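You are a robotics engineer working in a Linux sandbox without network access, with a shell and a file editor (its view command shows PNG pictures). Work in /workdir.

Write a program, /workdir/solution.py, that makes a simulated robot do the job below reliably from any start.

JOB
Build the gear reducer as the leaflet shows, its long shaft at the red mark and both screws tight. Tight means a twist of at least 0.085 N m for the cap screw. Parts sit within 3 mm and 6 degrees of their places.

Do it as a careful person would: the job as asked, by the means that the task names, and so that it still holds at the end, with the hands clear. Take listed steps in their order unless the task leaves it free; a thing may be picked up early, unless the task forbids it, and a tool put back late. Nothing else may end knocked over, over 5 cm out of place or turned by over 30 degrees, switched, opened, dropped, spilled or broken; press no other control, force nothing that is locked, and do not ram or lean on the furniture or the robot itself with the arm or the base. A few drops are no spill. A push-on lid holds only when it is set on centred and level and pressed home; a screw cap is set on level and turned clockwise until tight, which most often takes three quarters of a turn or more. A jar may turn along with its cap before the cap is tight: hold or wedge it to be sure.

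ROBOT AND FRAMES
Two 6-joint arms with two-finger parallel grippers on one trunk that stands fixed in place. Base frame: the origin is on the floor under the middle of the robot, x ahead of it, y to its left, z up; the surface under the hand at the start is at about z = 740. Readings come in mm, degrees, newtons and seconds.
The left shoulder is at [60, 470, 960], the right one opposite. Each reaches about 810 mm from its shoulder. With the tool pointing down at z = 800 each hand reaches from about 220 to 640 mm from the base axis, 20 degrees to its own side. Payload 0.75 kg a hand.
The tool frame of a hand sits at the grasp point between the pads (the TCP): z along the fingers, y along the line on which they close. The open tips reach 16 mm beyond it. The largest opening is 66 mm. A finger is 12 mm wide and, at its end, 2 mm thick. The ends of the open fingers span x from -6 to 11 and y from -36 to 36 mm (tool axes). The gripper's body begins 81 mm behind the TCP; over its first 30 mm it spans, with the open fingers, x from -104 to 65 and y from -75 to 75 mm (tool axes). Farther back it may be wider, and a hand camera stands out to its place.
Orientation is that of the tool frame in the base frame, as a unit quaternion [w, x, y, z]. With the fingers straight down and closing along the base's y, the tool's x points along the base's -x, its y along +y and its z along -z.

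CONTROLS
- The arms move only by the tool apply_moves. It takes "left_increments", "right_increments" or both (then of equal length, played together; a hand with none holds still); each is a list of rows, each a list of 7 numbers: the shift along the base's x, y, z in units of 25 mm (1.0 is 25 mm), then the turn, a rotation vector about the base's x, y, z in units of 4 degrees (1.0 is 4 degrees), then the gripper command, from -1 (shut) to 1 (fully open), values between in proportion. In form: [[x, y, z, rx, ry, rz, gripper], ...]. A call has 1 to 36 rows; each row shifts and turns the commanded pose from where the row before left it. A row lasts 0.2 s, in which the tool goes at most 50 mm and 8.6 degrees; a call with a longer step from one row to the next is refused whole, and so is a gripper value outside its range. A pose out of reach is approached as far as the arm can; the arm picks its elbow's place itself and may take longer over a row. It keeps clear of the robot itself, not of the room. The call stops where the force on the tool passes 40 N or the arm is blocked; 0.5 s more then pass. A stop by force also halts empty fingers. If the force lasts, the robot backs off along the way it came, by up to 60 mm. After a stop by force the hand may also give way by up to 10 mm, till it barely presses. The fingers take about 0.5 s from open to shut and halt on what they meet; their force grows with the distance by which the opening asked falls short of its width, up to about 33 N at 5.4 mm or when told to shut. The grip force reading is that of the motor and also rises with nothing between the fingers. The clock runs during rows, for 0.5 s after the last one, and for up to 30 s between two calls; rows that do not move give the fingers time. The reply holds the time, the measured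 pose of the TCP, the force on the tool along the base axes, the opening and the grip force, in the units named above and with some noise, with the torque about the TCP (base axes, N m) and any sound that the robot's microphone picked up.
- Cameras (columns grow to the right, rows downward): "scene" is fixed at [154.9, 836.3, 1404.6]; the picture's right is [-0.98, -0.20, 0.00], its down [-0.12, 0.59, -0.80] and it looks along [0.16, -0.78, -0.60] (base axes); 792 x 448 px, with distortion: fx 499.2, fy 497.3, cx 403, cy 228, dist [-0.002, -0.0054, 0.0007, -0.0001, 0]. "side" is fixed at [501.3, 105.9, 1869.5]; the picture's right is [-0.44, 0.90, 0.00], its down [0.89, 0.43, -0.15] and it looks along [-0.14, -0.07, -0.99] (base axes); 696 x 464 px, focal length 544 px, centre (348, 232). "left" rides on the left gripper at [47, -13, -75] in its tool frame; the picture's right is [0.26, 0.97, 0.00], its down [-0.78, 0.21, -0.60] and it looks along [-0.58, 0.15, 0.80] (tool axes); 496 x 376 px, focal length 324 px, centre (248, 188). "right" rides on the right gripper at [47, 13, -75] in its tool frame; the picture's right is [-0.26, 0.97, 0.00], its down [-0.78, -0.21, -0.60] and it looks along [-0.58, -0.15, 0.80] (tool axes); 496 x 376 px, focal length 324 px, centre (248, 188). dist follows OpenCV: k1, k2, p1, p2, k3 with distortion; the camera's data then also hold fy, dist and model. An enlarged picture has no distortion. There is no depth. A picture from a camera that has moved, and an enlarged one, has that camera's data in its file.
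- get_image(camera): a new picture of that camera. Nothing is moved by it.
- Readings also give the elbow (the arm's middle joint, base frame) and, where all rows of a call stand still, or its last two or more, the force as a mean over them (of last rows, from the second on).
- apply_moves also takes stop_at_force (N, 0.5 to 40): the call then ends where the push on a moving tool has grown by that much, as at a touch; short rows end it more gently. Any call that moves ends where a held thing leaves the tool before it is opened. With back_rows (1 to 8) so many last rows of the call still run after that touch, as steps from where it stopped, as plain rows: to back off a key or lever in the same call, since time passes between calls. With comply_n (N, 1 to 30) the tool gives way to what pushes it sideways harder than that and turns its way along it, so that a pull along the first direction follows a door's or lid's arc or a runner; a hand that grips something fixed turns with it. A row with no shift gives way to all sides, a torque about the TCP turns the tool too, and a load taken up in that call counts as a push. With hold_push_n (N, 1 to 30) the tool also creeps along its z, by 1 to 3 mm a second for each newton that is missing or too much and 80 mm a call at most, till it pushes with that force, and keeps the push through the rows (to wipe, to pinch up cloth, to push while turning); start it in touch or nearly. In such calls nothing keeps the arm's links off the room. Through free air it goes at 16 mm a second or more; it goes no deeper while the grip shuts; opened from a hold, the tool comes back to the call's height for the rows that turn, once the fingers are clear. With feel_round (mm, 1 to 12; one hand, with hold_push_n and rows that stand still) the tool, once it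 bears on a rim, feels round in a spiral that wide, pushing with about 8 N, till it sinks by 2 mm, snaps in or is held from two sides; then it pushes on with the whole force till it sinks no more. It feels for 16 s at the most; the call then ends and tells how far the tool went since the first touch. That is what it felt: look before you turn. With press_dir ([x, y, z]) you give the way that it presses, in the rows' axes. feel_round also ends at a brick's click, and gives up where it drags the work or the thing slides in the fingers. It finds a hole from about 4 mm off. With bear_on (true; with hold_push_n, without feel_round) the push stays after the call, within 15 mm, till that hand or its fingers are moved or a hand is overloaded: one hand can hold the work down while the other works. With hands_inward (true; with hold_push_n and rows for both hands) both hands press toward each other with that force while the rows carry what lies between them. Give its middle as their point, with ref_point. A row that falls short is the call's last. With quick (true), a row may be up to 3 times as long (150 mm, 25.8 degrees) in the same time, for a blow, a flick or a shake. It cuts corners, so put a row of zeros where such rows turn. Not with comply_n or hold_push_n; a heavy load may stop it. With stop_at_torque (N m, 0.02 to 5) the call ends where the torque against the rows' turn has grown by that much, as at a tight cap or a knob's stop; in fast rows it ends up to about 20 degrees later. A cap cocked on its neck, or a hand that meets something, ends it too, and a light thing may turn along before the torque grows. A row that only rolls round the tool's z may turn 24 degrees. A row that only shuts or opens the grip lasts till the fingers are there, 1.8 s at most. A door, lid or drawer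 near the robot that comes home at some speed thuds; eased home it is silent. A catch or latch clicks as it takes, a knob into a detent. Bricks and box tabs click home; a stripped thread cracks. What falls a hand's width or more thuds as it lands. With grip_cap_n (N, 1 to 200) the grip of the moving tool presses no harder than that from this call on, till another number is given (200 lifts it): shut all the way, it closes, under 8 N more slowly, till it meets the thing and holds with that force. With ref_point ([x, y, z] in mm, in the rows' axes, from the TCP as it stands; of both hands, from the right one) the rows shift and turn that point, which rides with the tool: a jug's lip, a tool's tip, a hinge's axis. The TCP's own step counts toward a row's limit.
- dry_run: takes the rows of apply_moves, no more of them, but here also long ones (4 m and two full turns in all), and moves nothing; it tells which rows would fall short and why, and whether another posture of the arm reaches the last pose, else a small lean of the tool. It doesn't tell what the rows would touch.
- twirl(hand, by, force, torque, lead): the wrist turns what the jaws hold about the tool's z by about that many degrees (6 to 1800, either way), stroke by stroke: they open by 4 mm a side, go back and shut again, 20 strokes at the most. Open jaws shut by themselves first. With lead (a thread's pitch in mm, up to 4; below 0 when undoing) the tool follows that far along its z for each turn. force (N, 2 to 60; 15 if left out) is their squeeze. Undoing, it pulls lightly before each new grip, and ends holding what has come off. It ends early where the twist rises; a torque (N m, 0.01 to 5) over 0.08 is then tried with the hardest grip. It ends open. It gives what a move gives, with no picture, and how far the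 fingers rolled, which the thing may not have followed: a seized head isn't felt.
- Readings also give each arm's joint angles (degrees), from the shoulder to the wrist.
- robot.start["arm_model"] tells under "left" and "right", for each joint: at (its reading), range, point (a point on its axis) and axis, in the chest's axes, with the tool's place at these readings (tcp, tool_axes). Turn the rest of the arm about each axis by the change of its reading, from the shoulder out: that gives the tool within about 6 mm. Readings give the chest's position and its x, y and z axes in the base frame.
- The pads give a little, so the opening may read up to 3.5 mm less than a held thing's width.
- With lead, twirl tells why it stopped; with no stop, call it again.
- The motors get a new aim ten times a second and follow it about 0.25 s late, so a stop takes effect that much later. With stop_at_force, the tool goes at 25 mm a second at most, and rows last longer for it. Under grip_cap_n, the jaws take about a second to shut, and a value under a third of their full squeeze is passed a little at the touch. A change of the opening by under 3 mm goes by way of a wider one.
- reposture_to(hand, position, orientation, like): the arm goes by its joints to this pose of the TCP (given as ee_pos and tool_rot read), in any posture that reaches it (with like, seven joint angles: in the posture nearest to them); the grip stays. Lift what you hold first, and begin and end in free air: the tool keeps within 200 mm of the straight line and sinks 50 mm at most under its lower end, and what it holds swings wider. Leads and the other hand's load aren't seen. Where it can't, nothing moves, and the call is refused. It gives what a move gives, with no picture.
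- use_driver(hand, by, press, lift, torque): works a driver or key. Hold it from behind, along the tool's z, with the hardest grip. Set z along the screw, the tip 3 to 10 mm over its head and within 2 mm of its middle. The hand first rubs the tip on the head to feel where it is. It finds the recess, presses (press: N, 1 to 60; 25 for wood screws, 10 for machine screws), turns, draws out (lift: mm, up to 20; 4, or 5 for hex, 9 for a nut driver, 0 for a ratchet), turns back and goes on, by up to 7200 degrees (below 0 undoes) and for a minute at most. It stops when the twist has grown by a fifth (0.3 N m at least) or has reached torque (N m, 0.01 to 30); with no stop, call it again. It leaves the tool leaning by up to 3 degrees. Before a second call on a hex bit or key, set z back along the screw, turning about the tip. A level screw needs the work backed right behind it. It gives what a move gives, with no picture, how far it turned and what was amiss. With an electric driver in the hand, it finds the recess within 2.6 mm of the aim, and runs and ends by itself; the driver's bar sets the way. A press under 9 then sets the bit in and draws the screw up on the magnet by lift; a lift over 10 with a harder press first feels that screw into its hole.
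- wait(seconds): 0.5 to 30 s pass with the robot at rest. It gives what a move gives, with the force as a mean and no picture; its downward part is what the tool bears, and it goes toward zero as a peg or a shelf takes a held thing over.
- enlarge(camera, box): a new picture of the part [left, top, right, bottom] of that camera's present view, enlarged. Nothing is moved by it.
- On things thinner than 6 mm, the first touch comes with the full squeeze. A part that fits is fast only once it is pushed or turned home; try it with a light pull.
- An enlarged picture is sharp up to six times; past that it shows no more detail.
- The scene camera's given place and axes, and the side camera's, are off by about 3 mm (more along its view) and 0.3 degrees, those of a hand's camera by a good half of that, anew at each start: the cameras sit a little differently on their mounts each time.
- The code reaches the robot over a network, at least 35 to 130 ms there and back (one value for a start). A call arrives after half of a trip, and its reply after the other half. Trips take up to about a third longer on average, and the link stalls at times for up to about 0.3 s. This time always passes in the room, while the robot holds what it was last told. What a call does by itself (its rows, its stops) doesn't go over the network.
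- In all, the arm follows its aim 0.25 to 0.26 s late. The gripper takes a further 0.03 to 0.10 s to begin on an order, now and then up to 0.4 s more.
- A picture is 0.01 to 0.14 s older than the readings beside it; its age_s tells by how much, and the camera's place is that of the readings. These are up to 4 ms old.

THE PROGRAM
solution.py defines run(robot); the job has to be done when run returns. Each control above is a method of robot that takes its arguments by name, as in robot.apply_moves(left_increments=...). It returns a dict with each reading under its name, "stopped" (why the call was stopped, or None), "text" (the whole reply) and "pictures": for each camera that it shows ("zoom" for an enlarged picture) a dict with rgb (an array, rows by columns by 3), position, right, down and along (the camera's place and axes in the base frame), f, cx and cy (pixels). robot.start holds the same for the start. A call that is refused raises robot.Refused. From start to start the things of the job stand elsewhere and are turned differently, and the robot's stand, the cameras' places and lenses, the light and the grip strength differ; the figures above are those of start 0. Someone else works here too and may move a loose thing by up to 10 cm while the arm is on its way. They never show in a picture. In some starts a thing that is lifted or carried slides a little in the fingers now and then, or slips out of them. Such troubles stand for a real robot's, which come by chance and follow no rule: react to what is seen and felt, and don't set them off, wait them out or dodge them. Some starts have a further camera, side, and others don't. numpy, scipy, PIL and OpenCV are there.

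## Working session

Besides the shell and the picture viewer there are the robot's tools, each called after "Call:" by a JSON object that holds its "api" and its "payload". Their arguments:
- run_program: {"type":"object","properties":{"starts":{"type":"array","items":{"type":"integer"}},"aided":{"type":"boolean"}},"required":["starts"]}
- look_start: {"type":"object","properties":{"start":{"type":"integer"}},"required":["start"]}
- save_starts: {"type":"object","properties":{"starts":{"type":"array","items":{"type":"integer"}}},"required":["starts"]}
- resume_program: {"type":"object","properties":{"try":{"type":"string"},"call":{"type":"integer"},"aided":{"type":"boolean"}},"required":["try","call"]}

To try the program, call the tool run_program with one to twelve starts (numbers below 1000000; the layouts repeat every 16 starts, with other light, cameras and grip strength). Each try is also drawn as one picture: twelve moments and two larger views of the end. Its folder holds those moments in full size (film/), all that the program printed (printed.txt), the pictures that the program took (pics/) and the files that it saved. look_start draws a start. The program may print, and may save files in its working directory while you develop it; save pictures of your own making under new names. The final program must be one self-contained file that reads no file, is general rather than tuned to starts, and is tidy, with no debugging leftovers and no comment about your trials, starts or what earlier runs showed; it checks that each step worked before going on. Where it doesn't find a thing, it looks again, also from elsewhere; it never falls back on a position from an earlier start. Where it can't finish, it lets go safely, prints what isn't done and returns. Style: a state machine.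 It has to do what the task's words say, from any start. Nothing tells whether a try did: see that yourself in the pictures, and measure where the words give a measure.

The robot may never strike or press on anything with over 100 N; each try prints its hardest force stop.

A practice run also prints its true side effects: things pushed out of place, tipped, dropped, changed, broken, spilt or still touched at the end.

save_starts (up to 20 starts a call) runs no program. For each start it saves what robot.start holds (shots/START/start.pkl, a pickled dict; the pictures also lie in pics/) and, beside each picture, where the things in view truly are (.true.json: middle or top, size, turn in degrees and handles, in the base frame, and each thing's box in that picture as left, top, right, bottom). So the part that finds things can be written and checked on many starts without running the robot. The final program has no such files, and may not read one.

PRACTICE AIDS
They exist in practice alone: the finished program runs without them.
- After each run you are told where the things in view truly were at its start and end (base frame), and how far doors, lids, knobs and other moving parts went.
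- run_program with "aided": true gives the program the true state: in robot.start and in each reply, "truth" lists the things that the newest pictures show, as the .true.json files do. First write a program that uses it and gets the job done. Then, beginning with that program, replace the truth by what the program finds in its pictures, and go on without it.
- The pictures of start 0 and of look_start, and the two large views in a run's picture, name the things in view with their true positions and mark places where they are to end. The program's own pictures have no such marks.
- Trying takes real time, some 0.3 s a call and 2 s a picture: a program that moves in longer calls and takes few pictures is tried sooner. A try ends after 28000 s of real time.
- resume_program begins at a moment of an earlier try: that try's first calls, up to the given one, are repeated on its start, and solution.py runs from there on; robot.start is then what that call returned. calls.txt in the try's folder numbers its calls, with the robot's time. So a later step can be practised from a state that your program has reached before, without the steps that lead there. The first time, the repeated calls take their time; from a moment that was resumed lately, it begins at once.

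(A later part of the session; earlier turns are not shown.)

```bash
cd /workdir; cat src/40_shapes.py src/50_bench.py
```

```text
# ---------------------------------------------------------------- the shapes of the things
# Each shape stands on its origin with z up.

def lying(angle, height):
    return pose(rot(1, angle), (0, 0, height))


class Shape:
    name = ""
    period = 0.0     # the turn after which it looks the same; 0 if it is round
    grain = 1.2      # about half the distance between its edges
    height = 0.0
    radius = 0.0     # of its footprint
    solids = ()
    width = 0.0      # between the fingers
    pinch = 0.0      # the height at which it is gripped
    paint = None     # the colour by which it is first noticed,
    patch = (0, 0)   # the least and the most area of that colour,
    spot = (0, 0, 0)  # the middle of that area,
    span = 8.0       # and how far off that middle may seem to be
    rests = [np.eye(4)]  # the ways in which it can rest on a level

    def bodies(self):
        return [(np.eye(4), solid) for solid in self.solids]

    def lasting_edges(self, eye):
        """The edges that stay where they are when it turns on its shaft."""
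        return self.edges(eye)

    def turns(self, T):
        """The turns about the vertical at which to try it, resting like T, when nothing is known of its turn."""
        period, radius = (self.period, self.radius) if tilt_of(T) < 45 else (360, max(self.radius, self.height / 2))
        count = int(period / np.degrees(1.8 * self.grain / radius)) + 1
        return (np.arange(count) - count // 2) * period / count


class Base(Shape):
    """The red mark lies at -x."""
    name, period, grain, height, radius = "base", 360.0, 2.5, 92.0, 144.0
    paint, patch, spot, span = "red", (300, 1300), (-116, -32, 15), 12.0
    plate, seats, posts = 14.0, (-60.0, 0.0, 60.0), (-118.0, 118.0)
    solids = [block(-135, 135, -50, 50, 0, 14.5)] + [cylinder(8, 15, 92, x) for x in posts]

    def edges(self, eye):
        pockets = [contour(eye, rectangle(x - 24.7, x + 24.7, -29.75, 29.75), 15, 18, LIGHTER, 6, True) for x in self.seats]
        tops = [circle(r, 92, change, 12, x) for x in self.posts for r, change in ((2.7, LIGHTER), (7.85, DARKER))]
        return np.vstack(pockets + tops + [contour(eye, rectangle(-95.4, 95.4, -36.85, 36.85), 15, 18, LIGHTER, 6),
                                           contour(eye, rectangle(-131.1, -101.1, -46, -18), 15.2, 15.2, OFF_RED, 5)])


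class Housing(Shape):
    period, radius, pinch, patch, spot = 180.0, 35.0, 12.5, (1200, 4800), (0, 0, 8)

    def __init__(self, paint, change, height, boss):
        self.name, self.paint, self.change, self.height, self.boss = paint + " housing", paint, change, height, boss
        self.width = 2 * boss
        self.solids = [prism(rounded(29, 24, 7.7), 0, 4.4), cylinder(boss, 4.4, height)]

    def edges(self, eye):
        return np.vstack([contour(eye, rounded(29, 24, 7.7), 0, 4.4, self.change, 3.5),
                          circle(14.58, self.height, ANY), circle(self.boss - 0.82, self.height, ANY)])


class Bearing(Shape):
    name, grain, height, radius, width, pinch = "bearing", 0.8, 12.0, 13.0, 26.0, 9.5
    paint, patch, spot, span = "red", (60, 480), (0, 0, 12), 6.0
    solids = [cylinder(13, 0, 12)]

    def edges(self, eye):
        return np.vstack([circle(10.85, 12, OFF_RED), circle(7.2, 12, -OFF_RED, 24), circle(12.65, 12, DARKER),
                          circle(5.6, 12, LIGHTER, 20)])


class Shaft(Shape):
    """A round foot, a collar, a hexagon and a round end; the long one has a thinner hexagon on top of that."""
    period, grain, radius, width, pinch, grips = 60.0, 0.8, 8.0, 11.6, 53.0, 60
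    paint, patch, spot, span = "odd", (300, 2200), (0, 0, 42), 14.0
    rests = [np.eye(4), lying(92, 8.6)]

    def __init__(self, name, collar, height, change):
        self.name, self.collar, self.height, self.change = name + " shaft", collar, height, change
        self.end = 80.5 if height > 81 else 78.6  # of the round part, below its chamfer
        self.solids = [cylinder(4.8, 2.4, 16), cylinder(8, 16.4, collar), prism(hexagon(11.6), collar, 65), cylinder(4.8, 65, self.end)]
        if height > 81:
            self.solids.append(prism(hexagon(7.2), self.end, height - 2.2))

    def edges(self, eye):
        change, collar, top = self.change, self.collar, self.height - 2.2
        edges = [near_side(eye, circle(4.8, 2.4, change, 16)), flanks(eye, 4.8, 2.4, 16, change, 3),
                 cylinder_outline(eye, 8, 16.4, collar - 0.4, change, 20),
                 near_side(eye, contour(eye, hexagon(11.6), collar, collar, ANY, 2.5)),
                 hexagon_flanks(eye, 11.6, collar, 65, change, 6), contour(eye, hexagon(11.6), 65, 65, ANY, 1.5),
                 near_side(eye, circle(4.8, 67, ANY, 16)), flanks(eye, 4.8, 67, self.end, change, 3), circle(4.8, self.end, ANY, 20)]
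        if collar > 20:
            edges += [flanks(eye, 8, 16.4, collar, change, 4), near_side(eye, circle(8, collar - 0.4, ANY, 20))]
        if top > 81:
            edges += [hexagon_flanks(eye, 7.2, 81, top, change, 4), contour(eye, hexagon(7.2), top, top, ANY, 1.5),
                      near_side(eye, contour(eye, hexagon(7.2), 81, 81, ANY, 1.5))]
        return np.vstack(edges)

    def lasting_edges(self, eye):
        return np.zeros((0, 12))


class Gear(Shape):
    grain, height, disc, hub, width, pinch = 0.9, 22.0, 10.0, 14.0, 28.0, 16.5

    def __init__(self, name, teeth, paint, patch):
        self.name, self.period, self.radius = name + " gear", 360 / teeth, teeth + 2.0
        self.paint, self.patch, self.spot, self.span = paint, patch, (0, 0, 10), teeth / 3
        tooth = [(-2.5, -2.0), (0, -1.4), (2, -0.55), (2, 0.55), (0, 1.4), (-2.5, 2.0)]
        self.outline = np.array([(teeth + out) * unit(k * self.period + np.degrees(side / teeth))
                                 for k in range(teeth) for out, side in tooth])
        self.solids = [cylinder(teeth + 2.3, 0, self.disc), cylinder(self.hub, self.disc, self.height)]

    def edges(self, eye):
        teeth = contour(eye, self.outline, self.disc, self.disc, ANY, 99)
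        return np.vstack([teeth[np.isin(np.arange(len(teeth)) % 6, (1, 2, 3))], self.lasting_edges(eye)])

    def lasting_edges(self, eye):
        return circle(self.hub - 0.6, self.height, ANY, 40)


class Bar(Shape):
    name, period, grain, height, radius, width, pinch = "bridge bar", 180.0, 2.0, 10.0, 131.0, 28.0, 3.5
    paint, patch, spot, span = "yellow", (50, 300), (0, 0, 10), 7.0
    rests = [shift(z=11)]
    solids = [block(-130, 130, -14, 14, 0, 10)]

    def edges(self, eye):
        return np.vstack([contour(eye, rectangle(-130, 130, -14, 14), 10, 10, ANY, 6)]
                         + [circle(7, 10, OFF_YELLOW, 16, x) for x in Base.seats]
                         + [circle(3.3, 10, ANY, 10, x) for x in Base.posts])


class Screw(Shape):
    name, grain, radius, shank, height, width, pinch = "screw", 0.8, 5.0, 36.0, 42.0, 9.7, 39.0
    paint, patch, spot = "odd", (100, 650), (0, 0, 24)
    rests = [np.eye(4), lying(86.8, 2.8)]
    solids = [cylinder(2.9, 0.5, shank), cylinder(4.8, shank, height)]

    def edges(self, eye):
        return np.vstack([cylinder_outline(eye, 4.83, self.shank + 0.2, self.height - 0.5, LIGHTER, 24),
                          flanks(eye, 4.83, self.shank, self.height - 0.5, LIGHTER, 3), circle(3.3, self.height, LIGHTER, 16),
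                          cylinder_outline(eye, 2.9, 2.0, self.shank, LIGHTER, 12), flanks(eye, 2.9, 2, self.shank, LIGHTER, 10)])


class Wheel(Shape):
    name, height, radius, width, pinch = "hand wheel", 22.0, 21.0, 42.0, 14.5
    paint, patch, spot = "green", (800, 2800), (0, 0, 17)
    solids = [cylinder(9, 0, 10), cylinder(21, 10, 22)]

    def edges(self, eye):
        return np.vstack([cylinder_outline(eye, 20.9, 10.5, 21.5, OFF_GREEN, 48), circle(20.3, 22, ANY, 24)])


class Rack(Shape):
    """The wooden stand of the shafts."""
    name, period, grain, height, radius = "rack", 360.0, 3.0, 22.0, 128.0
    paint, patch, spot, span = "yellow", (9000, 32000), (0, -30, 14), 36.0
    solids = ([block(-90, 90, -25, 25, 0, 22), block(-90, 90, -92, -25, 0, 6)]
              + [cylinder(radius, 6, top, x, -66) for x in Base.seats for radius, top in ((8, 10), (4.5, 22))])

    def edges(self, eye):
        return np.vstack([contour(eye, rectangle(-90, 90, -25, 25), 22, 22, ANY, 8),
                          contour(eye, rectangle(-90, 90, -92, -25), 6, 6, ANY, 8)])


class ToolBlock(Shape):
    """The metal stand of the screws, with the screwdriver in it."""
    name, period, grain, height, radius = "tool block", 360.0, 2.5, 130.0, 110.0
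    paint, patch, spot, span = "orange", (500, 5500), (43, 0, 95), 18.0
    solids = [block(-65, 65, -29, 29, 0, 30), cylinder(18, 30, 132, 43)]

    def edges(self, eye):
        outline = rectangle(-65, 65, -29, 29)
        return np.vstack([contour(eye, outline, 30, 30, ANY, 6), contour(eye, outline, 0, 30, ANY, 12)]
                         + [contour(eye, polygon(4.9, 12) + [x, 0], 40, 46, LIGHTER) for x in (-43, -9)])


class Sticks(Shape):
    """What the bridge bar lies on at first."""
    name, height, radius = "sticks", 12.0, 100.0
    solids = [block(x - 6, x + 6, -32, 32, 0, 12) for x in (-88, 88)]


class Assembly(Base):
    """The base with the things that sit on it; their poses count from the base."""
    grain = 1.5

    def __init__(self):
        self.things = []

    def bodies(self):
        return super().bodies() + [body for thing in self.things for body in thing.bodies()]

    def edges(self, eye):
        return np.vstack([super().edges(eye)] + [moved(thing.pose, thing.shape.lasting_edges(carry(inv(thing.pose), [eye])[0]))
                                                 for thing in self.things])

    def axis(self, along):
        """How far the last thing that was seated there is off its place."""
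        offsets = [thing.pose[:2, 3] - [along, 0] for thing in self.things if abs(thing.pose[0, 3] - along) < 9]
        return np.clip(offsets[-1], -1.2, 1.2) if offsets else np.zeros(2)


class Thing:
    def __init__(self, shape, T):
        self.shape, self.pose = shape, T

    def bodies(self):
        return [(self.pose @ T, solid) for T, solid in self.shape.bodies()]


BASE, BEARING, BAR, SCREW, WHEEL = Base(), Bearing(), Bar(), Screw(), Wheel()
RACK, TOOL_BLOCK, STICKS = Rack(), ToolBlock(), Sticks()
BLUE_HOUSING, GREEN_HOUSING = Housing("blue", OFF_BLUE, 22.75, 18.6), Housing("green", OFF_GREEN, 19.65, 20.5)
LONG_SHAFT, SHORT_SHAFT = Shaft("long", 19.0, 98.0, ANY), Shaft("short", 19.0, 81.0, LIGHTER)
STEPPED_SHAFT = Shaft("stepped", 41.0, 81.0, OFF_YELLOW)
SMALL_GEAR, LARGE_GEAR = Gear("small", 20, "red", (700, 2800)), Gear("large", 40, "yellow", (3000, 8500))
COMES_WITH = {  # what is found along with a shape, and where
    RACK: [(shape, shift(x, 0, 6)) for shape, x in zip((STEPPED_SHAFT, LONG_SHAFT, SHORT_SHAFT), Base.seats)],
    TOOL_BLOCK: [(SCREW, shift(x, 0, 4)) for x in (-43, -9)],
    BAR: [(STICKS, shift(z=-12))]}


# ---------------------------------------------------------------- the hand, in the tool frame

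PINCH = np.array([3.0, 0.0, 14.0])  # where the fingers, which lean inward, meet a thing
FINGER = np.array([  # z, x from, x to, and inner and outer face counted from the tip's inner face
    [16, -2, 8, 0, 1.5], [0, -8, 13, 1, 7], [-20, -15, 19, 3, 15], [-35, -21, 25, 4, 23], [-50, -26, 32, 5.5, 27],
    [-72, -18, 22, 6, 27]])
PALM = ((-18, 23, -75, 75, -104, -72), (43, 67, -25, 25, -93, -69), (-104, -35, -23, 23, -125, -81),
        (-36, 36, -24, 24, -200, -100))
FINGER_SOLIDS = [Solid([[x, side * y, z] for z, *row in FINGER for x in row[:2] for y in row[2:]]) for side in (-1, 1)]


class Fingers(Shape):
    """The outline of the open fingers as the hand's own camera sees it."""
    period, grain = 360.0, 2.0

    def edges(self, eye):
        left = np.vstack([segment([7, 32.77, 16], [-1.47, 32.77, 16], [0, -1, 1], LIGHTER, 8),
                          segment([-1.47, 32.77, 16], [-14.21, 36.24, -20], [-1, 0, 0], LIGHTER, 12),
                          segment([8.06, 35.66, 16], [13.49, 46.28, -10], [1, 0, 0], LIGHTER, 12)])
        return np.vstack([left, left * ([1, -1, 1] * 3 + [1, 1, 1])])


def finger_bodies(tool, opening):
    return [(tool @ shift(y=side * opening / 2), solid) for side, solid in zip((-1, 1), FINGER_SOLIDS)]


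def box_points(x0, x1, y0, y1, z0, z1, step):
    axes = [np.linspace(a, b, int(np.ceil((b - a) / step)) + 1) for a, b in ((x0, x1), (y0, y1), (z0, z1))]
    points = np.stack(np.meshgrid(*axes), -1).reshape(-1, 3)
    return points[((points == [x0, y0, z0]) | (points == [x1, y1, z1])).any(1)]


@lru_cache(16)
def hand_points(opening, tips=True):
    """Points spread over the hand's surface."""
    points = [box_points(*box, 15) for box in PALM]
    points = [box[box[:, 2] >= box[:, 2].max() - 70] for box in points]
    for z in np.arange(16 if tips else 8, -72, -8):
        x0, x1, inner, outer = (np.interp(-z, -FINGER[:, 0], column) for column in FINGER.T[1:])
        ring = box_points(x0, x1, inner + opening / 2, outer + opening / 2, z, z, 12)
        points += [ring, ring * [1, -1, 1]]
    return np.vstack(points)


# ---------------------------------------------------------------- what is known of the bench, and moving over it

DOWN = np.diag([-1.0, 1.0, -1.0])
TABLE = 740.0  # about; the calibration finds it
LOOSELY = (6, 6, 90, 60, 60, 40)  # how far a fit may turn (degrees) and shift (mm) from its guess
ERROR_SPREAD = np.array([1.5] * 3 + [2.5] * 3 + [0.2] * 3 + [1.5] * 3 + [0.5, 0.5, 0.1, 5, 5, 2])  # of Arm.errors


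def hand_pose(point, heading, pitch, lean=0.0):
    """The tool with its pinch at the point, its camera looking toward heading and its fingers pitched that way."""
    R = rot(2, heading) @ rot(0, lean) @ rot(1, -np.asarray(pitch)) @ DOWN
    pinch = PINCH + np.clip(np.asarray(pitch)[..., None] / 10, -3.5, 3.5) * [1, 0, 0]  # toward the pads' lower corner
    return pose(R, point - (R @ pinch[..., None])[..., 0])


def surroundings(thing, margin):
    """Points round a thing, for an enlarged picture of it."""
    corners = np.vstack([carry(T, solid.corners) for T, solid in thing.bodies()])
    return np.vstack([corners + step for step in np.c_[margin * unit([0, 90, 180, 270]), np.zeros(4)]])


class Bench:
    def __init__(self, robot):
        self.robot = robot
        self.arms = [Arm(robot, "left"), Arm(robot, "right")]
        self.table = TABLE
        self.reducer = Thing(Assembly(), np.eye(4))
        self.things = []  # all that is known to stand on the table, the reducer included
        self.area = np.zeros((0, 2))  # points that are known to lie on the table
        self.fingers = {}

    def bodies(self, without=None):
        return [body for thing in self.things if thing is not without for body in thing.bodies()]

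    def all_of(self, shape):
        return [thing for thing in self.things if thing.shape is shape]

    def support(self, point, without=None):
        """The level of what lies under the point."""
        tops = [carry(T, solid.corners)[:, 2].max() for T, solid in self.bodies(without)
                if solid.hides(carry(inv(T), [[*point[:2], self.table]]), carry(inv(T), [[*point[:2], 2000]])[0], 0)[0]]
        return max([self.table] + [top for top in tops if top < point[2] + 12])

    # ---- looking

    def view_from(self, arm, tool, picture=None):
        """What the arm's camera shows with the tool there; without a picture, only its geometry is of use."""
        view = View(picture or self.robot.start["pictures"][arm.side], tool @ arm.lens(), finger_bodies(tool, arm.opening()))
        view.tool = tool
        return view

    def look(self, arm, points=None):
        """A picture from the arm's camera, enlarged round the points if there are any."""
        if points is None:
            picture = self.robot.get_image(camera=arm.side)["pictures"][arm.side]
        else:
            whole = self.view_from(arm, arm.tool())
            pixels = np.clip(whole.pixels(points), 0, whole.size)
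            half = whole.size * np.clip(((pixels.max(0) - pixels.min(0)) / whole.size).max(), 1 / 6, 1) / 2
            middle = np.clip((pixels.max(0) + pixels.min(0)) / 2, half, whole.size - half)
            box = np.r_[middle - half, middle + half].round(1).tolist()
            picture = self.robot.enlarge(camera=arm.side, box=box)["pictures"]["zoom"]
        snapshot(self, arm)  #dev
        return self.view_from(arm, arm.at(arm.inverse(camera_pose(picture) @ inv(arm.mount))), picture)

    def measure_fingers(self, arm, picture):
        """Measures, in a whole picture, where the camera sits with respect to the open fingers."""
        match = fit(View(picture, arm.mount), Fingers(), np.eye(4), (0.15, 0.15, 0.15, 2, 2, 2), 4)
        if match.quality > 0.8:
            self.fingers[arm] = inv(arm.mount) @ match.pose, match.weights([0.1] * 3 + [0.15] * 3)
            arm.errors[6:12] = to_twist(inv(arm.mount) @ inv(match.pose) @ arm.mount)

    def calibrate(self, sightings):
        """Finds the joints' zeros, the cameras' seats, the table's height and the base's pose; gives what is left over.

        A sighting is the arm's number, its joint readings, the base's pose in the camera's frame and the weights of that."""
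        sides, joints, seen, weights = (np.array(column) for column in zip(*sightings))

        def places(x):
            found = np.zeros_like(seen)
            for k, arm in enumerate(self.arms):
                arm.errors, own = x[18 * k:18 * k + 18], sides == k
                found[own] = arm.at(joints[own]) @ arm.lens() @ seen[own]
            return found

        def misses(x):
            bases = weights @ to_twist(inv(upright(x[36:39], x[39])) @ places(x))[..., None]
            seats = [weight @ to_twist(arm.lens() @ fingers) for arm, (fingers, weight) in self.fingers.items()]
            return np.r_[x[:36] / np.tile(ERROR_SPREAD, 2), (x[38] - TABLE) / 2, np.ravel(seats), bases.ravel()]

        x = np.concatenate([arm.errors for arm in self.arms])
        first = places(x)[0]
        x = least_squares(misses, np.r_[x, first[:2, 3], self.table, yaw_of(first)], loss="soft_l1", f_scale=2.0, ftol=1e-4).x
        self.table, self.reducer.pose = x[38], upright(x[36:39], x[39])
        return np.sqrt(np.mean(misses(x)[37:] ** 2))

    # ---- moving

    def clearance(self, tools, points, limit=40.0, without=None):
        """For each tool pose, how near the points (tool frame) come to the table or to a thing."""
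        world = carry(tools, points).reshape(-1, 3)
        nearest = np.minimum(world[:, 2] - self.table, limit)
        for thing in self.things if len(world) else []:
            corners = surroundings(thing, limit)
            around = within(world, corners.min(0), corners.max(0) + limit)
            for T, solid in thing.bodies() if len(around) and thing is not without else []:
                corners = carry(T, solid.corners)
                near = around[within(world[around], corners.min(0) - limit, corners.max(0) + limit)]
                nearest[near] = np.minimum(nearest[near], solid.depth(carry(inv(T), world[near])))
        return nearest.reshape(len(tools), len(points)).min(-1)

    def moving_points(self, arm):
        points = hand_points(max(arm.opening(), arm.grip))
        if arm.load:
            points = np.vstack([points] + [carry(arm.in_hand, solid.corners * [k, 1, 1])
                                           for solid in arm.load.solids for k in np.linspace(0, 1, 8)])
        return points

    def travel(self, arm, goal):
        """Takes the tool to the goal, in an arch as high as it takes to pass over the things."""
        start, end = arm.joints(arm.tool()), arm.joints(goal)
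        share = np.linspace(0, 1, 25)[:, None]
        level = arm.at(start + (end - start) * share)
        points = self.moving_points(arm)
        ends = self.clearance(level[[0, -1]], points)
        along = np.r_[0, np.cumsum(norm(np.diff(level[:, :3, 3], axis=0), axis=1))]
        wanted = np.minimum(25, np.minimum(ends[0] - 1 + along / 3, ends[1] - 1 + (along[-1] - along) / 3))
        options = []
        for top in self.table + np.arange(0, 300, 25):
            tools = level.copy()
            tools[:, 2, 3] = np.maximum(tools[:, 2, 3], top)
            path = arm.joints(tools)
            path[:, 2] = np.maximum(path[:, 2], min(start[2], end[2], 24))
            spare = (self.clearance(arm.at(path), points, 26) - wanted).min()
            options.append((min(spare, 0), -top, path))
            if spare >= 0:
                break
        path = max(options, key=lambda option: option[:2])[2]
        rise, fall = (np.linspace(a, b, 5) for a, b in ((start, path[0]), (path[-1], end)))
        if max(o[0] for o in options) < -2: say("   tight travel", arm.side, goal[:3, 3], max(o[:2] for o in options))  #dev
        if arm.follow(np.vstack([rise[1:], path[1:], fall[1:]]), 25.0 if arm.load else 35.0):
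            raise Setback("the %s hand was stopped on its way" % arm.side)

    def park(self, arm):
        """Takes the arm out to its own side, high over the table."""
        goal = hand_pose(np.r_[arm.shoulder[0] + 300, arm.shoulder[1] * 1.1, self.table + 240], 0, 0)
        if norm(arm.tool()[:3, 3] - goal[:3, 3]) > 40:
            self.travel(arm, goal)

    def make_way_for(self, arm):
        for other in self.arms:
            if other is not arm:
                self.park(other)

    def viewpoints(self, arm, point, distances, pitches, turns, leans=(0,), room=30.0):
        """The tool poses, of those asked for, from which the camera sees the point over the fingers and the hand is free."""
        distance, pitch, turn, lean = grid(distances, pitches, turns, leans)
        tools = hand_pose(np.zeros(3), arm.bearing(point) + turn, pitch, lean)
        sight = arm.mount[:3, 3] + (arm.mount[:3, :3] @ [0, -0.25, 0.97]) * distance[:, None]
        tools[:, :3, 3] = point - (tools[:, :3, :3] @ sight[..., None])[..., 0]
        tools = tools[arm.ease(tools) > 5]
        return tools[self.clearance(tools, self.moving_points(arm), room + 1) > room]
```

```bash
cd /workdir; cat src/55_finding.py
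```

```text
# ---------------------------------------------------------------- finding things

STANDING = (1, 1, 90, 20, 20, 4)
LYING = (8, 8, 8, 10, 10, 10)
NOTICED = (BEARING, BLUE_HOUSING, GREEN_HOUSING, SMALL_GEAR, LARGE_GEAR, WHEEL)  # even where they aren't looked for


def is_upright(T):
    return tilt_of(T) < 45


def middle_of(thing):
    return carry(thing.pose, [[0, 0, thing.shape.height / 2]])[0]


def identify(bench, arm, view, shapes, pixel):
    """The thing, of one of these shapes, that shows as a patch at the pixel; or None."""
    spread = STANDING if bench.things else LOOSELY
    found = []
    for shape in shapes:
        for rest in shape.rests:
            spot = carry(rest, [shape.spot])[0]
            guesses = upright(view.on_level(pixel, bench.table + spot[2]), shape.turns(rest)) @ pose(p=-spot) @ rest
            found.append((fit(view, shape, guesses, spread if is_upright(rest) else LYING, shape.span), shape))
    confirmed = []
    for rough, shape in found:
        if rough.quality > 0.4 and rough.share > 0.35:
            close = bench.look(arm, surroundings(Thing(shape, rough.pose), 12))
            match = fit(close, shape, rough.pose, spread if is_upright(rough.pose) else LYING, 4)
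            match = fit(close, shape, match.pose, spread if is_upright(rough.pose) else LYING)
            say("  identify", shape.name, rough.quality, rough.share, match.quality, match.share, match.pose[:3, 3], yaw_of(match.pose), tilt_of(match.pose), show(shape.name, close, (shape, match.pose, ())))  #dev
            if match.quality > 0.6 and match.share > (0.7 if shape is BAR else 0.5):
                confirmed.append((match.count, Thing(shape, match.pose)))
    return max(confirmed, key=lambda entry: entry[0])[1] if confirmed else None


def set_on_support(bench, thing, eye):
    """Moves a thing that was just seen along the line of sight, till it rests on what lies under it."""
    T = thing.pose
    if is_upright(T):
        level = bench.support(T[:3, 3], thing)
        if thing.shape is BAR and T[2, 3] > level + 6:
            level += STICKS.height
        thing.pose = upright(eye + (T[:3, 3] - eye) * (level - eye[2]) / (T[2, 3] - eye[2]), yaw_of(T))


def register(bench, thing, wanted):
    """Enters a thing that was found: as a new one if one is missing, else as a known one that has been moved."""
    def distance(other):
        return norm(middle_of(other) - middle_of(thing))

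    twin = min(bench.all_of(thing.shape), key=distance, default=None)
    if twin and distance(twin) < (15 if thing.shape in wanted else 125):
        twin.pose = thing.pose
    elif thing.shape is BASE:
        bench.reducer.pose = thing.pose
        bench.things.append(bench.reducer)
    elif thing.shape in wanted:
        bench.things.append(thing)
        if not len(bench.area):
            bench.things += [Thing(shape, thing.pose @ T) for shape, T in COMES_WITH.get(thing.shape, [])]


def notice(bench, arm, missing):
    """Takes a picture and enters what it shows and isn't known yet; missing tells which shapes are looked for."""
    view = bench.look(arm)
    view.screens += arm.held().bodies() if arm.load else []
    show("search", view)  #dev
    for area, paint, pixel in sorted(view.patches(bench.table + 12), key=lambda patch: -patch[0]):
        wanted, point = missing(), view.on_level(pixel, bench.table)
        shapes = [shape for shape in dict.fromkeys([*wanted, *(NOTICED if bench.things else ())])
                  if shape.paint == paint and shape.patch[0] < area < shape.patch[1]]
        if not shapes or point[0] < 100 or min(norm(point[:2] - other.shoulder[:2]) for other in bench.arms) > 800:
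            continue
        seated = [Thing(thing.shape, bench.reducer.pose @ thing.pose) for thing in bench.reducer.shape.things]
        known = [body for thing in bench.things + seated for body in thing.bodies()
                 if thing is not bench.reducer and paint in (thing.shape.paint, "odd")]
        if unhidden(point[None], view.T[:3, 3], view.screens + known, 1.0)[0]:
            thing = identify(bench, arm, view, shapes, pixel)
            if thing:
                set_on_support(bench, thing, view.T[:3, 3])
                register(bench, thing, wanted)


def search(bench, missing, near=None, looks=24):
    """Looks over the table from one place after another, first near the point, till nothing is missing."""
    cells = np.column_stack(grid(np.arange(190, 740, 30), np.arange(-630, 631, 30), [bench.table + 10]))
    interest = np.ones(len(cells)) if near is None else 0.003 + np.exp(-norm(cells[:, :2] - near[:2], axis=1) / 70)
    options = []
    for arm in bench.arms:
        bearing, reach, pitch, turn = grid(np.arange(-72, 13, 12), (290, 390, 480), (-20, 0), (-30, 0, 30))
        bearing = bearing * np.sign(arm.shoulder[1])
        points = np.c_[arm.shoulder[:2] + reach[:, None] * unit(bearing), np.full(len(reach), bench.table + 250)]
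        tools = hand_pose(points, bearing + turn, pitch)
        for tool in tools[arm.ease(tools) > 3]:
            view = bench.view_from(arm, tool)
            seen = view.inside(view.pixels(cells), 35) & (norm(cells - view.T[:3, 3], axis=1) < 480)
            seen[seen] = unhidden(cells[seen], view.T[:3, 3], finger_bodies(tool, MAX_OPENING), 7)
            options.append((arm, tool, seen))

    def gain(option):
        other, goal, covered = option
        return interest[covered].sum() / (1 + norm(goal[:3, 3] - other.tool()[:3, 3]) / 600 + 0.6 * (other is not arm))

    for _ in range(looks):
        if not missing():
            return
        arm, tool, seen = options.pop(int(np.argmax([gain(option) for option in options])))
        arm.grip = MAX_OPENING
        bench.make_way_for(arm)
        bench.travel(arm, tool)
        notice(bench, arm, missing)
        interest[seen] *= 0.15


def inspect(bench, arm, thing):
    """Measures the pose of a loose thing under the hand; takes it off the list if it isn't there."""
    shape, old = thing.shape, thing.pose
    view, others = bench.look(arm, surroundings(thing, 14)), bench.bodies(thing)
    turns = shape.turns(old)
    guesses = about(middle_of(thing), spin(turns[np.abs(turns) < 9.1])) @ old
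    match = fit(view, shape, guesses, (3, 3, 90, 20, 20, 4) if is_upright(old) else LYING, 14, others)
    match = fit(view, shape, match.pose, (3, 3, 90, 20, 20, 4) if is_upright(old) else LYING, 0, others)
    T = match.pose
    level = min((old[2, 3], bench.support(T[:3, 3], thing)), key=lambda z: abs(z - T[2, 3]))
    if match.quality > 0.45 and abs(level - T[2, 3]) < 5 and tilt_of(T) < 6:
        eye = view.T[:3, 3]
        T = upright(eye + (T[:3, 3] - eye) * (level - eye[2]) / (T[2, 3] - eye[2]), yaw_of(T))
        match = fit(view, shape, T, (0.3, 0.3, 90, 20, 20, 1), 0, others, shape.pinch)
        T = upright([*carry(match.pose, [[0, 0, shape.pinch]])[0, :2], level], yaw_of(match.pose))
    say("  inspect", shape.name, match.quality, match.count, to_twist(inv(old) @ match.pose), show(shape.name, view, (shape, match.pose, others)))  #dev
    if match.quality < 0.48 or match.count < 14:
        bench.things.remove(thing)
        raise Lost(shape, old[:3, 3], "isn't where it was")
    thing.pose = T


def sight_load(bench, arm):
    """Measures how the load sits in the fingers, where it may have slid or swivelled; tells whether that worked."""
    shape = arm.load
    slides = shift(z=-np.arange(0, shape.height - shape.pinch + 1, 5.0))
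    view = bench.look(arm, np.vstack([surroundings(Thing(shape, arm.held().pose @ T), 6) for T in slides[[0, -1]]]))
    others, spread = bench.bodies(), (3, 3, 3, 2, 2, 2)

    def best(poses):
        rough = fit(view, shape, view.tool @ poses, spread, 3, others, shape.pinch)
        return fit(view, shape, rough.pose, spread, 0, others, shape.pinch)

    match = best(arm.in_hand)
    if match.quality < 0.7:
        swivels = about(PINCH, pose(rot(1, np.arange(-24, 25, 8.0))))
        other = best(swivels[:, None] @ arm.in_hand @ slides)
        match = other if other.quality > match.quality + 0.12 and other.count > match.count else match
    say("  held", match.quality, match.count, to_twist(inv(view.tool @ arm.in_hand @ shift(z=shape.pinch)) @ match.pose @ shift(z=shape.pinch)), arm.opening(), show("held", view, (shape, match.pose, others)))  #dev
    if match.quality > 0.5 and match.count > 15:
        arm.in_hand = inv(view.tool) @ match.pose
        return True
    return False


def sight_base(bench, arm, point, wide=False):
    """Measures the reducer's pose in a picture of the part round the point; tells whether enough of it showed."""
    reducer, old = bench.reducer, bench.reducer.pose
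    view = bench.look(arm, None if wide else point + box_points(-70, 70, -70, 70, -30, 0, 140))
    others = (Thing(arm.load, view.tool @ arm.in_hand).bodies() if arm.load else []) + bench.bodies(reducer)
    match = fit(view, reducer.shape, old, (0.3, 0.3, 1.5, 4, 4, 1), 5, others)
    if wide and match.quality < 0.6:
        for span, turns in ((25, np.arange(-8, 9, 2)), (110, np.arange(-30, 31, 3))):
            rough = fit(view, reducer.shape, old @ spin(turns), (0.3, 0.3, 9, 90, 90, 1), span, others)
            other = fit(view, reducer.shape, rough.pose, (0.3, 0.3, 1.5, 4, 4, 1), 5, others)
            match = other if other.count > match.count and match.quality < 0.6 else match
    say("  base", match.quality, match.count, to_twist(inv(old) @ match.pose), show("base", view, (reducer.shape, match.pose, others)))  #dev
    if match.quality > 0.5 and match.count > 45:
        here = carry(inv(old), [point])
        reducer.pose = upright([0, 0, old[2, 3]], yaw_of(match.pose))
        reducer.pose[:2, 3] += (carry(match.pose, here) - carry(reducer.pose, here))[0, :2]
        return True
    return False


def other_views(bench, arm, point, count):
    """Takes the arm to one place after another from which its camera sees the point."""
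    for distance, turn in ((260, -35), (260, 35), (340, 0), (220, 0))[:count]:
        tools = bench.viewpoints(arm, point, (distance, distance + 40), (0, 15, 30), turn + np.array([-15, 0, 15]))
        if len(tools):
            bench.travel(arm, tools[arm.ease(tools).argmax()])
            yield


def find_reducer(bench, arm):
    middle = bench.reducer.pose[:3, 3] + [0, 0, 40]
    if not any(sight_base(bench, arm, middle, wide=True) for _ in other_views(bench, arm, middle, 4)):
        raise Setback("the base isn't where it was")


def sight_seated(bench, arm, step, thing):
    """Measures the pose of a thing that was let go in its place; gives its turn and shift from there, or None."""
    reducer, shape = bench.reducer, thing.shape
    place = step.place @ spin(yaw_of(inv(reducer.pose @ step.place) @ thing.pose))
    expected = Thing(shape, reducer.pose @ place)
    view, others = bench.look(arm, surroundings(expected, 40)), bench.bodies()
    frame = fit(view, reducer.shape, reducer.pose, (0.3, 0.3, 1, 3, 3, 1), 3, expected.bodies() + bench.bodies(reducer))
    P = (frame.pose if frame.quality > 0.5 and frame.count > 30 else reducer.pose) @ place
    turned = P @ spin(shape.turns(P) if shape.period < 180 else np.zeros(1))

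    def best(heights, spread):
        rough = fit(view, shape, turned[:, None] @ shift(z=heights), spread, 2, others, shape.pinch)
        return fit(view, shape, rough.pose, spread, 0, others, shape.pinch)

    match = seated = best([0.0], (1, 1, 5, 1.5, 1.5, 1))
    free = best(np.arange(0, step.entry + 3, 4.0), (4, 4, 5, 2, 2, 4))
    if free.quality > seated.quality + 0.1 and free.count > seated.count:
        match = free
    miss = to_twist(inv(P) @ match.pose)
    say("  seated", frame.quality, frame.count, "|", seated.quality, seated.count, to_twist(inv(P) @ seated.pose), "|", free.quality, free.count, to_twist(inv(P) @ free.pose), show("check", view, (shape, match.pose, others), (reducer.shape, frame.pose, expected.bodies())), truth_near(bench, thing))  #dev
    if match.quality < 0.5 or match.count < 14:
        return None
    thing.pose = expected.pose @ inv(P) @ match.pose
    return miss


def check_seated(bench, arm, step, thing):
    """Whether a thing that was let go sits in its place; where the first picture leaves a doubt, more are taken."""
    place = bench.reducer.pose @ step.place
    views, doubts = other_views(bench, arm, place[:3, 3] + [0, 0, thing.shape.height], 3), 0
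    for _ in chain([None], views):
        miss = sight_seated(bench, arm, step, thing)
        if miss is None:
            continue
        if abs(miss[5]) < step.slop and norm(miss[3:5]) < 3.5 and norm(miss[:2]) < 3.5:
            top = carry(thing.pose, [[0, 0, thing.shape.pinch]])[0]
            thing.pose = upright([*top[:2], place[2, 3]], yaw_of(thing.pose))
            return True
        doubts += 1
        if doubts > 1:
            break
    return False


def sight_screw(bench, arm, screw):
    """Measures where the head of a screw in the reducer is."""
    reducer = bench.reducer
    guess = reducer.pose @ screw.pose
    view = bench.look(arm, carry(guess, [[0, 0, SCREW.pinch]]) + box_points(-14, 14, -14, 14, -14, 14, 28))
    others = [(reducer.pose @ T, solid) for thing in reducer.shape.things if thing is not screw for T, solid in thing.bodies()]
    match = fit(view, SCREW, guess @ shift(z=[-2, 0, 2]), (0.3, 0.3, 1, 1.5, 1.5, 3), 2, others, SCREW.shank)
    say("   head", match.quality, match.count, (inv(reducer.pose) @ match.pose)[:3, 3], show("head", view, (SCREW, match.pose, others)))  #dev
    if match.quality > 0.55:
        x, y, z = carry(inv(reducer.pose) @ match.pose, [[0, 0, SCREW.pinch]])[0]
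        screw.pose = shift(x, y, max(z - SCREW.pinch, SCREW_SEAT - 1))
```

```bash
cd /workdir; cat src/60_plan.py src/70_fitting.py
```

```text
# ---------------------------------------------------------------- the leaflet's steps, and how to hold things for them

class Step:
    """A shape's place on the base. Catches are the levels at which it may hang on its way down, each with its cure."""

    def __init__(self, shape, along, level, catches, play=2.5, slop=2.8, yaw=0.0):
        self.shape, self.along, self.place = shape, along, upright([along, 0, level], yaw)
        self.catches = [(height - level, cure) for height, cure in catches]
        self.entry = self.catches[0][0]
        self.play = play  # it is let go at most this far above its place
        self.slop = slop  # and must then be seen at most this far above or below

    def __str__(self):
        return "seating a %s, %+.0f mm along the base" % (self.shape.name, self.along)


class Tightening:
    def __init__(self, along):
        self.shape, self.along = SCREW, along

    def __str__(self):
        return "tightening the screw %+.0f mm along the base" % self.along


def leaflet():
    first, middle, last = Base.seats
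    housings = list(zip((BLUE_HOUSING, GREEN_HOUSING, BLUE_HOUSING), Base.seats))
    foot, lower, upper, posts, top = 24.0, 43.0, 65.0, Base.height, Base.height + BAR.height
    long, short, hexagon = (foot + LONG_SHAFT.height, "feel"), (foot + SHORT_SHAFT.height, "feel"), (foot + 64.5, "roll")
    return ([Step(shape, x, Base.plate, [(18, "feel")], 1.8, 1.7, 90) for shape, x in housings]
            + [Step(BEARING, x, 28, [(Base.plate + shape.height, "feel")], shape.height - 16.5, 2.2) for shape, x in housings]
            + [Step(shape, x, foot, [(40, "feel")], slop=5) for shape, x in zip((LONG_SHAFT, SHORT_SHAFT, STEPPED_SHAFT), Base.seats)]
            + [Step(SMALL_GEAR, first, lower, [long, short, hexagon]),
               Step(LARGE_GEAR, middle, lower, [short, hexagon, (lower + 8, "roll")]),
               Step(SMALL_GEAR, middle, upper, [short, hexagon]),
               Step(LARGE_GEAR, last, upper, [short, hexagon, (upper + 8, "roll")]),
               Step(BAR, 0, posts, [long, short])]
            + [Step(SCREW, x, SCREW_SEAT + THREAD, [(top, "feel"), (posts, "feel")], slop=5) for x in Base.posts]
            + [Tightening(x) for x in Base.posts]
            + [Step(WHEEL, first, short[0], [(long[0] - 1, "roll")])])


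SCREW_SEAT = Base.height + BAR.height - SCREW.shank  # the level of a tight screw's tip
THREAD = 6.5  # how far a screw stands out when it rests on the start of its thread
PITCHES, HEADINGS = np.arange(-35, 61, 5.0), np.arange(0, 360, 10.0)
GAP, RELEASE_GAP = 7.0, 4.0  # between each open finger and the thing
HOVER = 18.0  # how far over the first catch a held thing is lined up
HAND_OVER = 3.0  # what setting a thing down and taking it again adds to the strain of a plan


def hand_on(shape, T, heading, pitch):
    """The tool on a thing at T; the heading counts from the thing's own turn."""
    return T @ hand_pose(np.array([0, 0, shape.pinch]), heading, pitch)


def overhang(thing):
    """How far a thing rises above the point at which it is gripped."""
    return surroundings(thing, 0)[:, 2].max() - carry(thing.pose, [[0, 0, thing.shape.pinch]])[0, 2]


def every_grip(shape, T):
    """The tool poses on a thing at T, by pitch (rows) and heading."""
    pitch, heading = np.meshgrid(PITCHES, HEADINGS, indexing="ij")
    return hand_on(shape, T, heading, pitch)


def strain(arm, tools, rise):
    """How awkward it is for the arm to be at the tool poses, and up to rise above them; infinite out of reach."""
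    ease = np.minimum(arm.ease(tools), arm.ease(shift(z=rise) @ tools))
    turned = tools @ pose(DOWN)
    askew = wrap(yaw_of(turned) - arm.bearing(tools[..., :3, 3]))
    return np.where(ease > 0, (tilt_of(turned) / 25) ** 2 + (askew / 80) ** 2 + np.maximum(0, 2 - ease / 10) ** 2, np.inf)


def awkwardness(bench, arm, tools, rise, points, without=None):
    """The strain, and more where the points of the hand have little room."""
    costs = strain(arm, tools, rise)
    usable = np.isfinite(costs)
    room = bench.clearance(tools[usable], points, 9, without)
    costs[usable] += np.where(room < 0.7, np.inf, (3 - room / 3) ** 2 / 2)
    return costs


def taking(bench, arm, thing):
    shape = thing.shape
    costs = awkwardness(bench, arm, every_grip(shape, thing.pose), 35, hand_points(shape.width + 2 * GAP))
    level = np.abs(every_grip(shape, thing.pose)[..., 2, 1]) < 0.2
    return np.where(level & ((HEADINGS % 180 == 0) | (shape is not BAR)), costs, np.inf)


def putting(bench, arm, step, tools):
    """The awkwardness of tool poses at a step's place; their last axis goes once round it."""
    costs = awkwardness(bench, arm, tools, step.entry + HOVER, hand_points(step.shape.width + 2 * RELEASE_GAP, False))
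    if any(cure == "roll" for _, cure in step.catches):
        costs = costs + sum(2.0 * np.isinf(np.roll(costs, k, -1)) for k in (-3, -2, -1, 1, 2, 3))
    return costs


def setting_down(bench, arm, shape, tools, without=None):
    return awkwardness(bench, arm, tools, 35, hand_points(shape.width + 2 * GAP), without)


def pair(shape, take, put):
    """The best way to take and to put at one pitch: its cost, the pitch's row and the two headings' columns."""
    total = take[:, :, None] + put[:, None, :]
    if shape.period == 180:
        total = np.where((HEADINGS[:, None] - HEADINGS) % 180 == 0, total, np.inf)
    return (total.min(), *np.unravel_index(total.argmin(), total.shape))


def outside(spots, points):
    """How far, seen from above, the spots lie outside the hull of the points."""
    outline = ConvexHull(points[:, :2]).equations
    return (spots[..., :2] @ outline[:, :2].T + outline[:, 2]).max(-1)


def room_at(bench, shape, spots, without=None):
    return np.min([outside(spots, carry(T, solid.corners)) for T, solid in bench.bodies(without)], 0) - min(shape.radius, 45)


def free_spots(bench, shape, without=None):
    """Places on the table with room for the shape, and what the lack of more room costs at each."""
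    spots = np.column_stack(grid(np.arange(200, 700, 25), np.arange(-600, 601, 25), [bench.table]))
    spots = spots[outside(spots, bench.area) < -min(shape.radius, 45) / 3]
    room = room_at(bench, shape, spots, without)
    return spots[room > 12], (np.maximum(0, 70 - room[room > 12]) / 30) ** 2


def likely_spots(spots, costs, count):
    """The cheapest spots that lie some way from each other."""
    chosen = []
    for k in np.argsort(costs)[:np.isfinite(costs).sum()]:
        if len(chosen) < count and all(norm(spots[k] - other) > 60 for other in chosen):
            chosen.append(spots[k])
    return chosen


class Leg:
    """An arm takes a thing with a grip, to its place or, where there is a spot, to that spot on the table."""

    def __init__(self, cost, arm, thing, row, column, spot=None):
        self.cost, self.arm, self.thing, self.spot = cost, arm, thing, spot
        self.pitch, self.heading = PITCHES[row], HEADINGS[column]

    def tool(self):
        return hand_on(self.thing.shape, self.thing.pose, self.heading, self.pitch)


def legs_by_a_spot(bench, shape, thing, first, take, second, put):
    """Legs that bring the thing to where it can be taken again, by the second arm, and put in its place."""
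    spots, costs = free_spots(bench, shape, thing)
    for arm, other_end in ((first, take), (second, put)):
        tools = hand_pose(spots[:, None] + [0, 0, shape.pinch], arm.bearing(spots)[:, None], PITCHES)
        costs = costs + (strain(arm, tools, 35) + other_end.min(1)).min(1)
    for spot in likely_spots(spots, costs, 3):
        down, up = (setting_down(bench, arm, shape, every_grip(shape, pose(p=spot)), thing) for arm in (first, second))
        for k in range(18 if shape.period == 180 else 1):
            cost, row, column, _ = pair(shape, take, np.roll(down, -k, 1))
            cost += pair(shape, np.roll(up, -k, 1), put)[0] + HAND_OVER * (2 if shape is SCREW else 1)
            yield Leg(cost, first, thing, row, column, upright(spot, HEADINGS[k]))


def best_leg(bench, step, variety):
    """The next leg toward doing the step, or None; with variety, grips a little less than the best get their turn."""
    shape, chance = step.shape, np.random.default_rng(variety)
    puts = {arm: putting(bench, arm, step, every_grip(shape, bench.reducer.pose @ step.place)) for arm in bench.arms}
    takes = {(arm, thing): taking(bench, arm, thing) + min(variety, 3) * chance.random(puts[arm].shape)
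             for arm in bench.arms for thing in bench.all_of(shape)}
    legs = []
    for (arm, thing), take in takes.items():
        cost, row, column, _ = pair(shape, take, puts[arm])
        legs.append(Leg(cost, arm, thing, row, column))
    first, thing = min(takes, key=lambda key: takes[key].min())
    second = min(puts, key=lambda arm: puts[arm].min())
    if shape is not BAR and takes[first, thing].min() + puts[second].min() + HAND_OVER < min(leg.cost for leg in legs):
        legs += legs_by_a_spot(bench, shape, thing, first, takes[first, thing], second, puts[second])
    return min((leg for leg in legs if np.isfinite(leg.cost)), key=lambda leg: leg.cost, default=None)


def aim_at_place(bench, arm, step):
    """The turn about the vertical with which the arm had best seat its load, or None if it can't."""
    turns = np.array([0.0, 180.0]) if step.shape.period == 180 else HEADINGS
    poses = bench.reducer.pose @ step.place @ spin(turns)
    costs = putting(bench, arm, step, poses @ inv(arm.in_hand))
    return turns[costs.argmin()] if np.isfinite(costs.min()) else None


def aim_at_table(bench, arm, spot=None):
    """The pose in which the arm had best set its load down, on the spot if it can; or None."""
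    shape = arm.load
    spots, costs = free_spots(bench, shape)
    costs = costs + strain(arm, upright(spots[:, None], HEADINGS[::3]) @ inv(arm.in_hand), 35).min(1)
    choices = [upright(point, HEADINGS) for point in likely_spots(spots, costs, 4)]
    if spot is not None:
        choices.insert(0, spot @ spin(np.array([0.0, 180.0]) if shape.period == 180 else HEADINGS))
    for poses in choices:
        costs = awkwardness(bench, arm, poses @ inv(arm.in_hand), 35, hand_points(shape.width + 2 * RELEASE_GAP, False))
        if np.isfinite(costs.min()):
            return poses[costs.argmin()]
    return None


def vantage(bench, arm, tool, point):
    """A pose near the tool's, with the load above all of the reducer, from which much of that shows round the point."""
    reducer = bench.reducer
    ahead = np.r_[unit(yaw_of(tool @ pose(DOWN))), 0]
    lowest = carry(tool, bench.moving_points(arm))[:, 2].min()
    back, side, up = grid((0, 40, 80, 120), (-40, 0, 40), max(bench.table + 135 - lowest, 0) + np.array([0, 30]))
    tools = pose(p=np.outer(-back, ahead) + np.outer(side, np.cross([0, 0, 1], ahead)) + np.outer(up, [0, 0, 1])) @ tool
    points = carry(reducer.pose, own_edges(reducer.shape, carry(inv(reducer.pose), [(tools[0] @ arm.lens())[:3, 3]])[0])[:, :3])
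    weights = np.where(norm(points[:, :2] - point[:2], axis=1) < 80, 1.0, 0.4)
    scores = 20 * np.minimum(arm.ease(tools) - 2, 0) - np.hypot(back, side) / 3 - up / 3
    scores += 5 * (bench.clearance(tools, bench.moving_points(arm), 12) - 12)
    for k, option in enumerate(tools):
        view = bench.view_from(arm, option)
        load = Thing(arm.load, option @ arm.in_hand).bodies() if arm.load else []
        seen = view.inside(view.pixels(points)) & unhidden(points, view.T[:3, 3], view.screens + load, 1)
        scores[k] += min(weights[seen].sum(), 140)
    return tools[scores.argmax()]


def stroke_plan(bench, head):
    """The arm, pitch and headings (from, to) with which a screw's head is best turned; None if no arm reaches it."""
    options = []
    for arm in bench.arms:
        for pitch in np.arange(0, 56, 5.0):
            headings = arm.bearing(head) + np.arange(-140, 141, 5.0)
            tools = hand_pose(head, headings, pitch)
            fine = np.isfinite(strain(arm, tools, 12))
            fine[fine] = bench.clearance(tools[fine], hand_points(SCREW.width + 2 * RELEASE_GAP, False), 5) > 2
            ends = np.flatnonzero(np.diff(np.r_[0, fine, 0])).reshape(-1, 2)
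            options += [(headings[b - 1] - headings[a] - 1.5 * pitch, arm, pitch, headings[b - 1], headings[a])
                        for a, b in ends if b - a > 4]
    return max(options, key=lambda option: option[0])[1:] if options else None


# ---------------------------------------------------------------- fitting a held thing into its place

class Fitting:
    """Takes what the arm holds down to its place, the pose P, past the catches of the step."""

    def __init__(self, bench, arm, step, P):
        self.bench, self.arm, self.step, self.P = bench, arm, step, P

    def where(self):
        """Turn and shift of the held thing from its place."""
        return to_twist(inv(self.P) @ self.arm.held().pose)

    def height(self):
        return self.where()[5]

    def is_past(self, level):
        return self.height() < level - 2.2

    def tool_at(self, height):
        return self.P @ shift(z=height) @ inv(self.arm.in_hand)

    def move(self, height, speed):
        if self.arm.line(self.tool_at(height), speed, free=False):
            raise Jam("the %s was stopped on its way in" % self.step.shape.name)

    def try_straight(self, level):
        if self.height() > level + 6:
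            self.move(level + 4, 6)
        before = self.where()  #dev
        self.move(level - 4, 2)
        say("   straight", level, before, self.where(), self.arm.force())  #dev

    def room_to_turn(self, level):
        """How far the hand can swing round the thing, clockwise (negative) and the other way."""
        ends = []
        for turns in np.outer([-1, 1], np.arange(0, 51, 5.0)):
            tools = about(self.P[:3, 3], spin(turns)) @ self.tool_at(level)
            room = self.bench.clearance(tools, hand_points(self.step.shape.width, False), 10)
            fine = (self.arm.ease(tools) > 0) & (room > min(3, room[0] - 0.5))
            ends.append(turns[max(np.argmin(np.r_[fine, False]) - 1, 0)])
        return ends

    def feel(self, level):
        """Feels round for the hole."""
        self.arm.press([np.eye(4)] * 3, 6, feel_round=4)
        say("   felt", self.where(), self.arm.reply["stopped"])  #dev

    def swing(self, level):
        """Turns the thing under a light push."""
        turn = max(self.room_to_turn(level), key=abs)
        self.arm.press(about(self.P[:3, 3], spin(np.linspace(0, turn, 11)[1:])), 3)
        say("   swung", turn, self.where(), self.arm.reply["stopped"])  #dev
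        self.P = self.P @ spin(self.where()[2])

    def hop(self, level):
        """Turns the thing while it is lifted off, so that what lies under it can't turn along."""
        self.move(level + 4, 4)
        self.P = self.P @ spin(min(self.room_to_turn(level)[1], 16))
        self.move(level + 4, 5)
        self.try_straight(level)

    def run(self):
        cures = {"feel": [self.feel], "roll": [self.swing, self.hop, self.feel] + [self.swing, self.hop] * 3}
        self.arm.line(self.tool_at(self.step.entry + 5), 7)
        self.arm.settle(self.tool_at(self.step.entry + 2.5), 0.8)
        for level, kind in self.step.catches:
            for cure in [self.try_straight] + cures[kind]:
                if not self.is_past(level):
                    cure(level)
            if not self.is_past(level):
                raise Jam("the %s hangs %.0f mm above its place" % (self.step.shape.name, self.height()))
        stalls = 0
        while self.height() > self.step.play and stalls < 2:
            before = self.height()
            self.move(max(before - 9, -2.5), 4)
            say("   down", self.where(), self.arm.force())  #dev
            if self.height() > max(before - 1.5, self.step.play):
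                stalls += 1
                self.arm.press([np.eye(4)] * 4, 5)
                say("   pushed", self.where(), self.arm.force())  #dev
```

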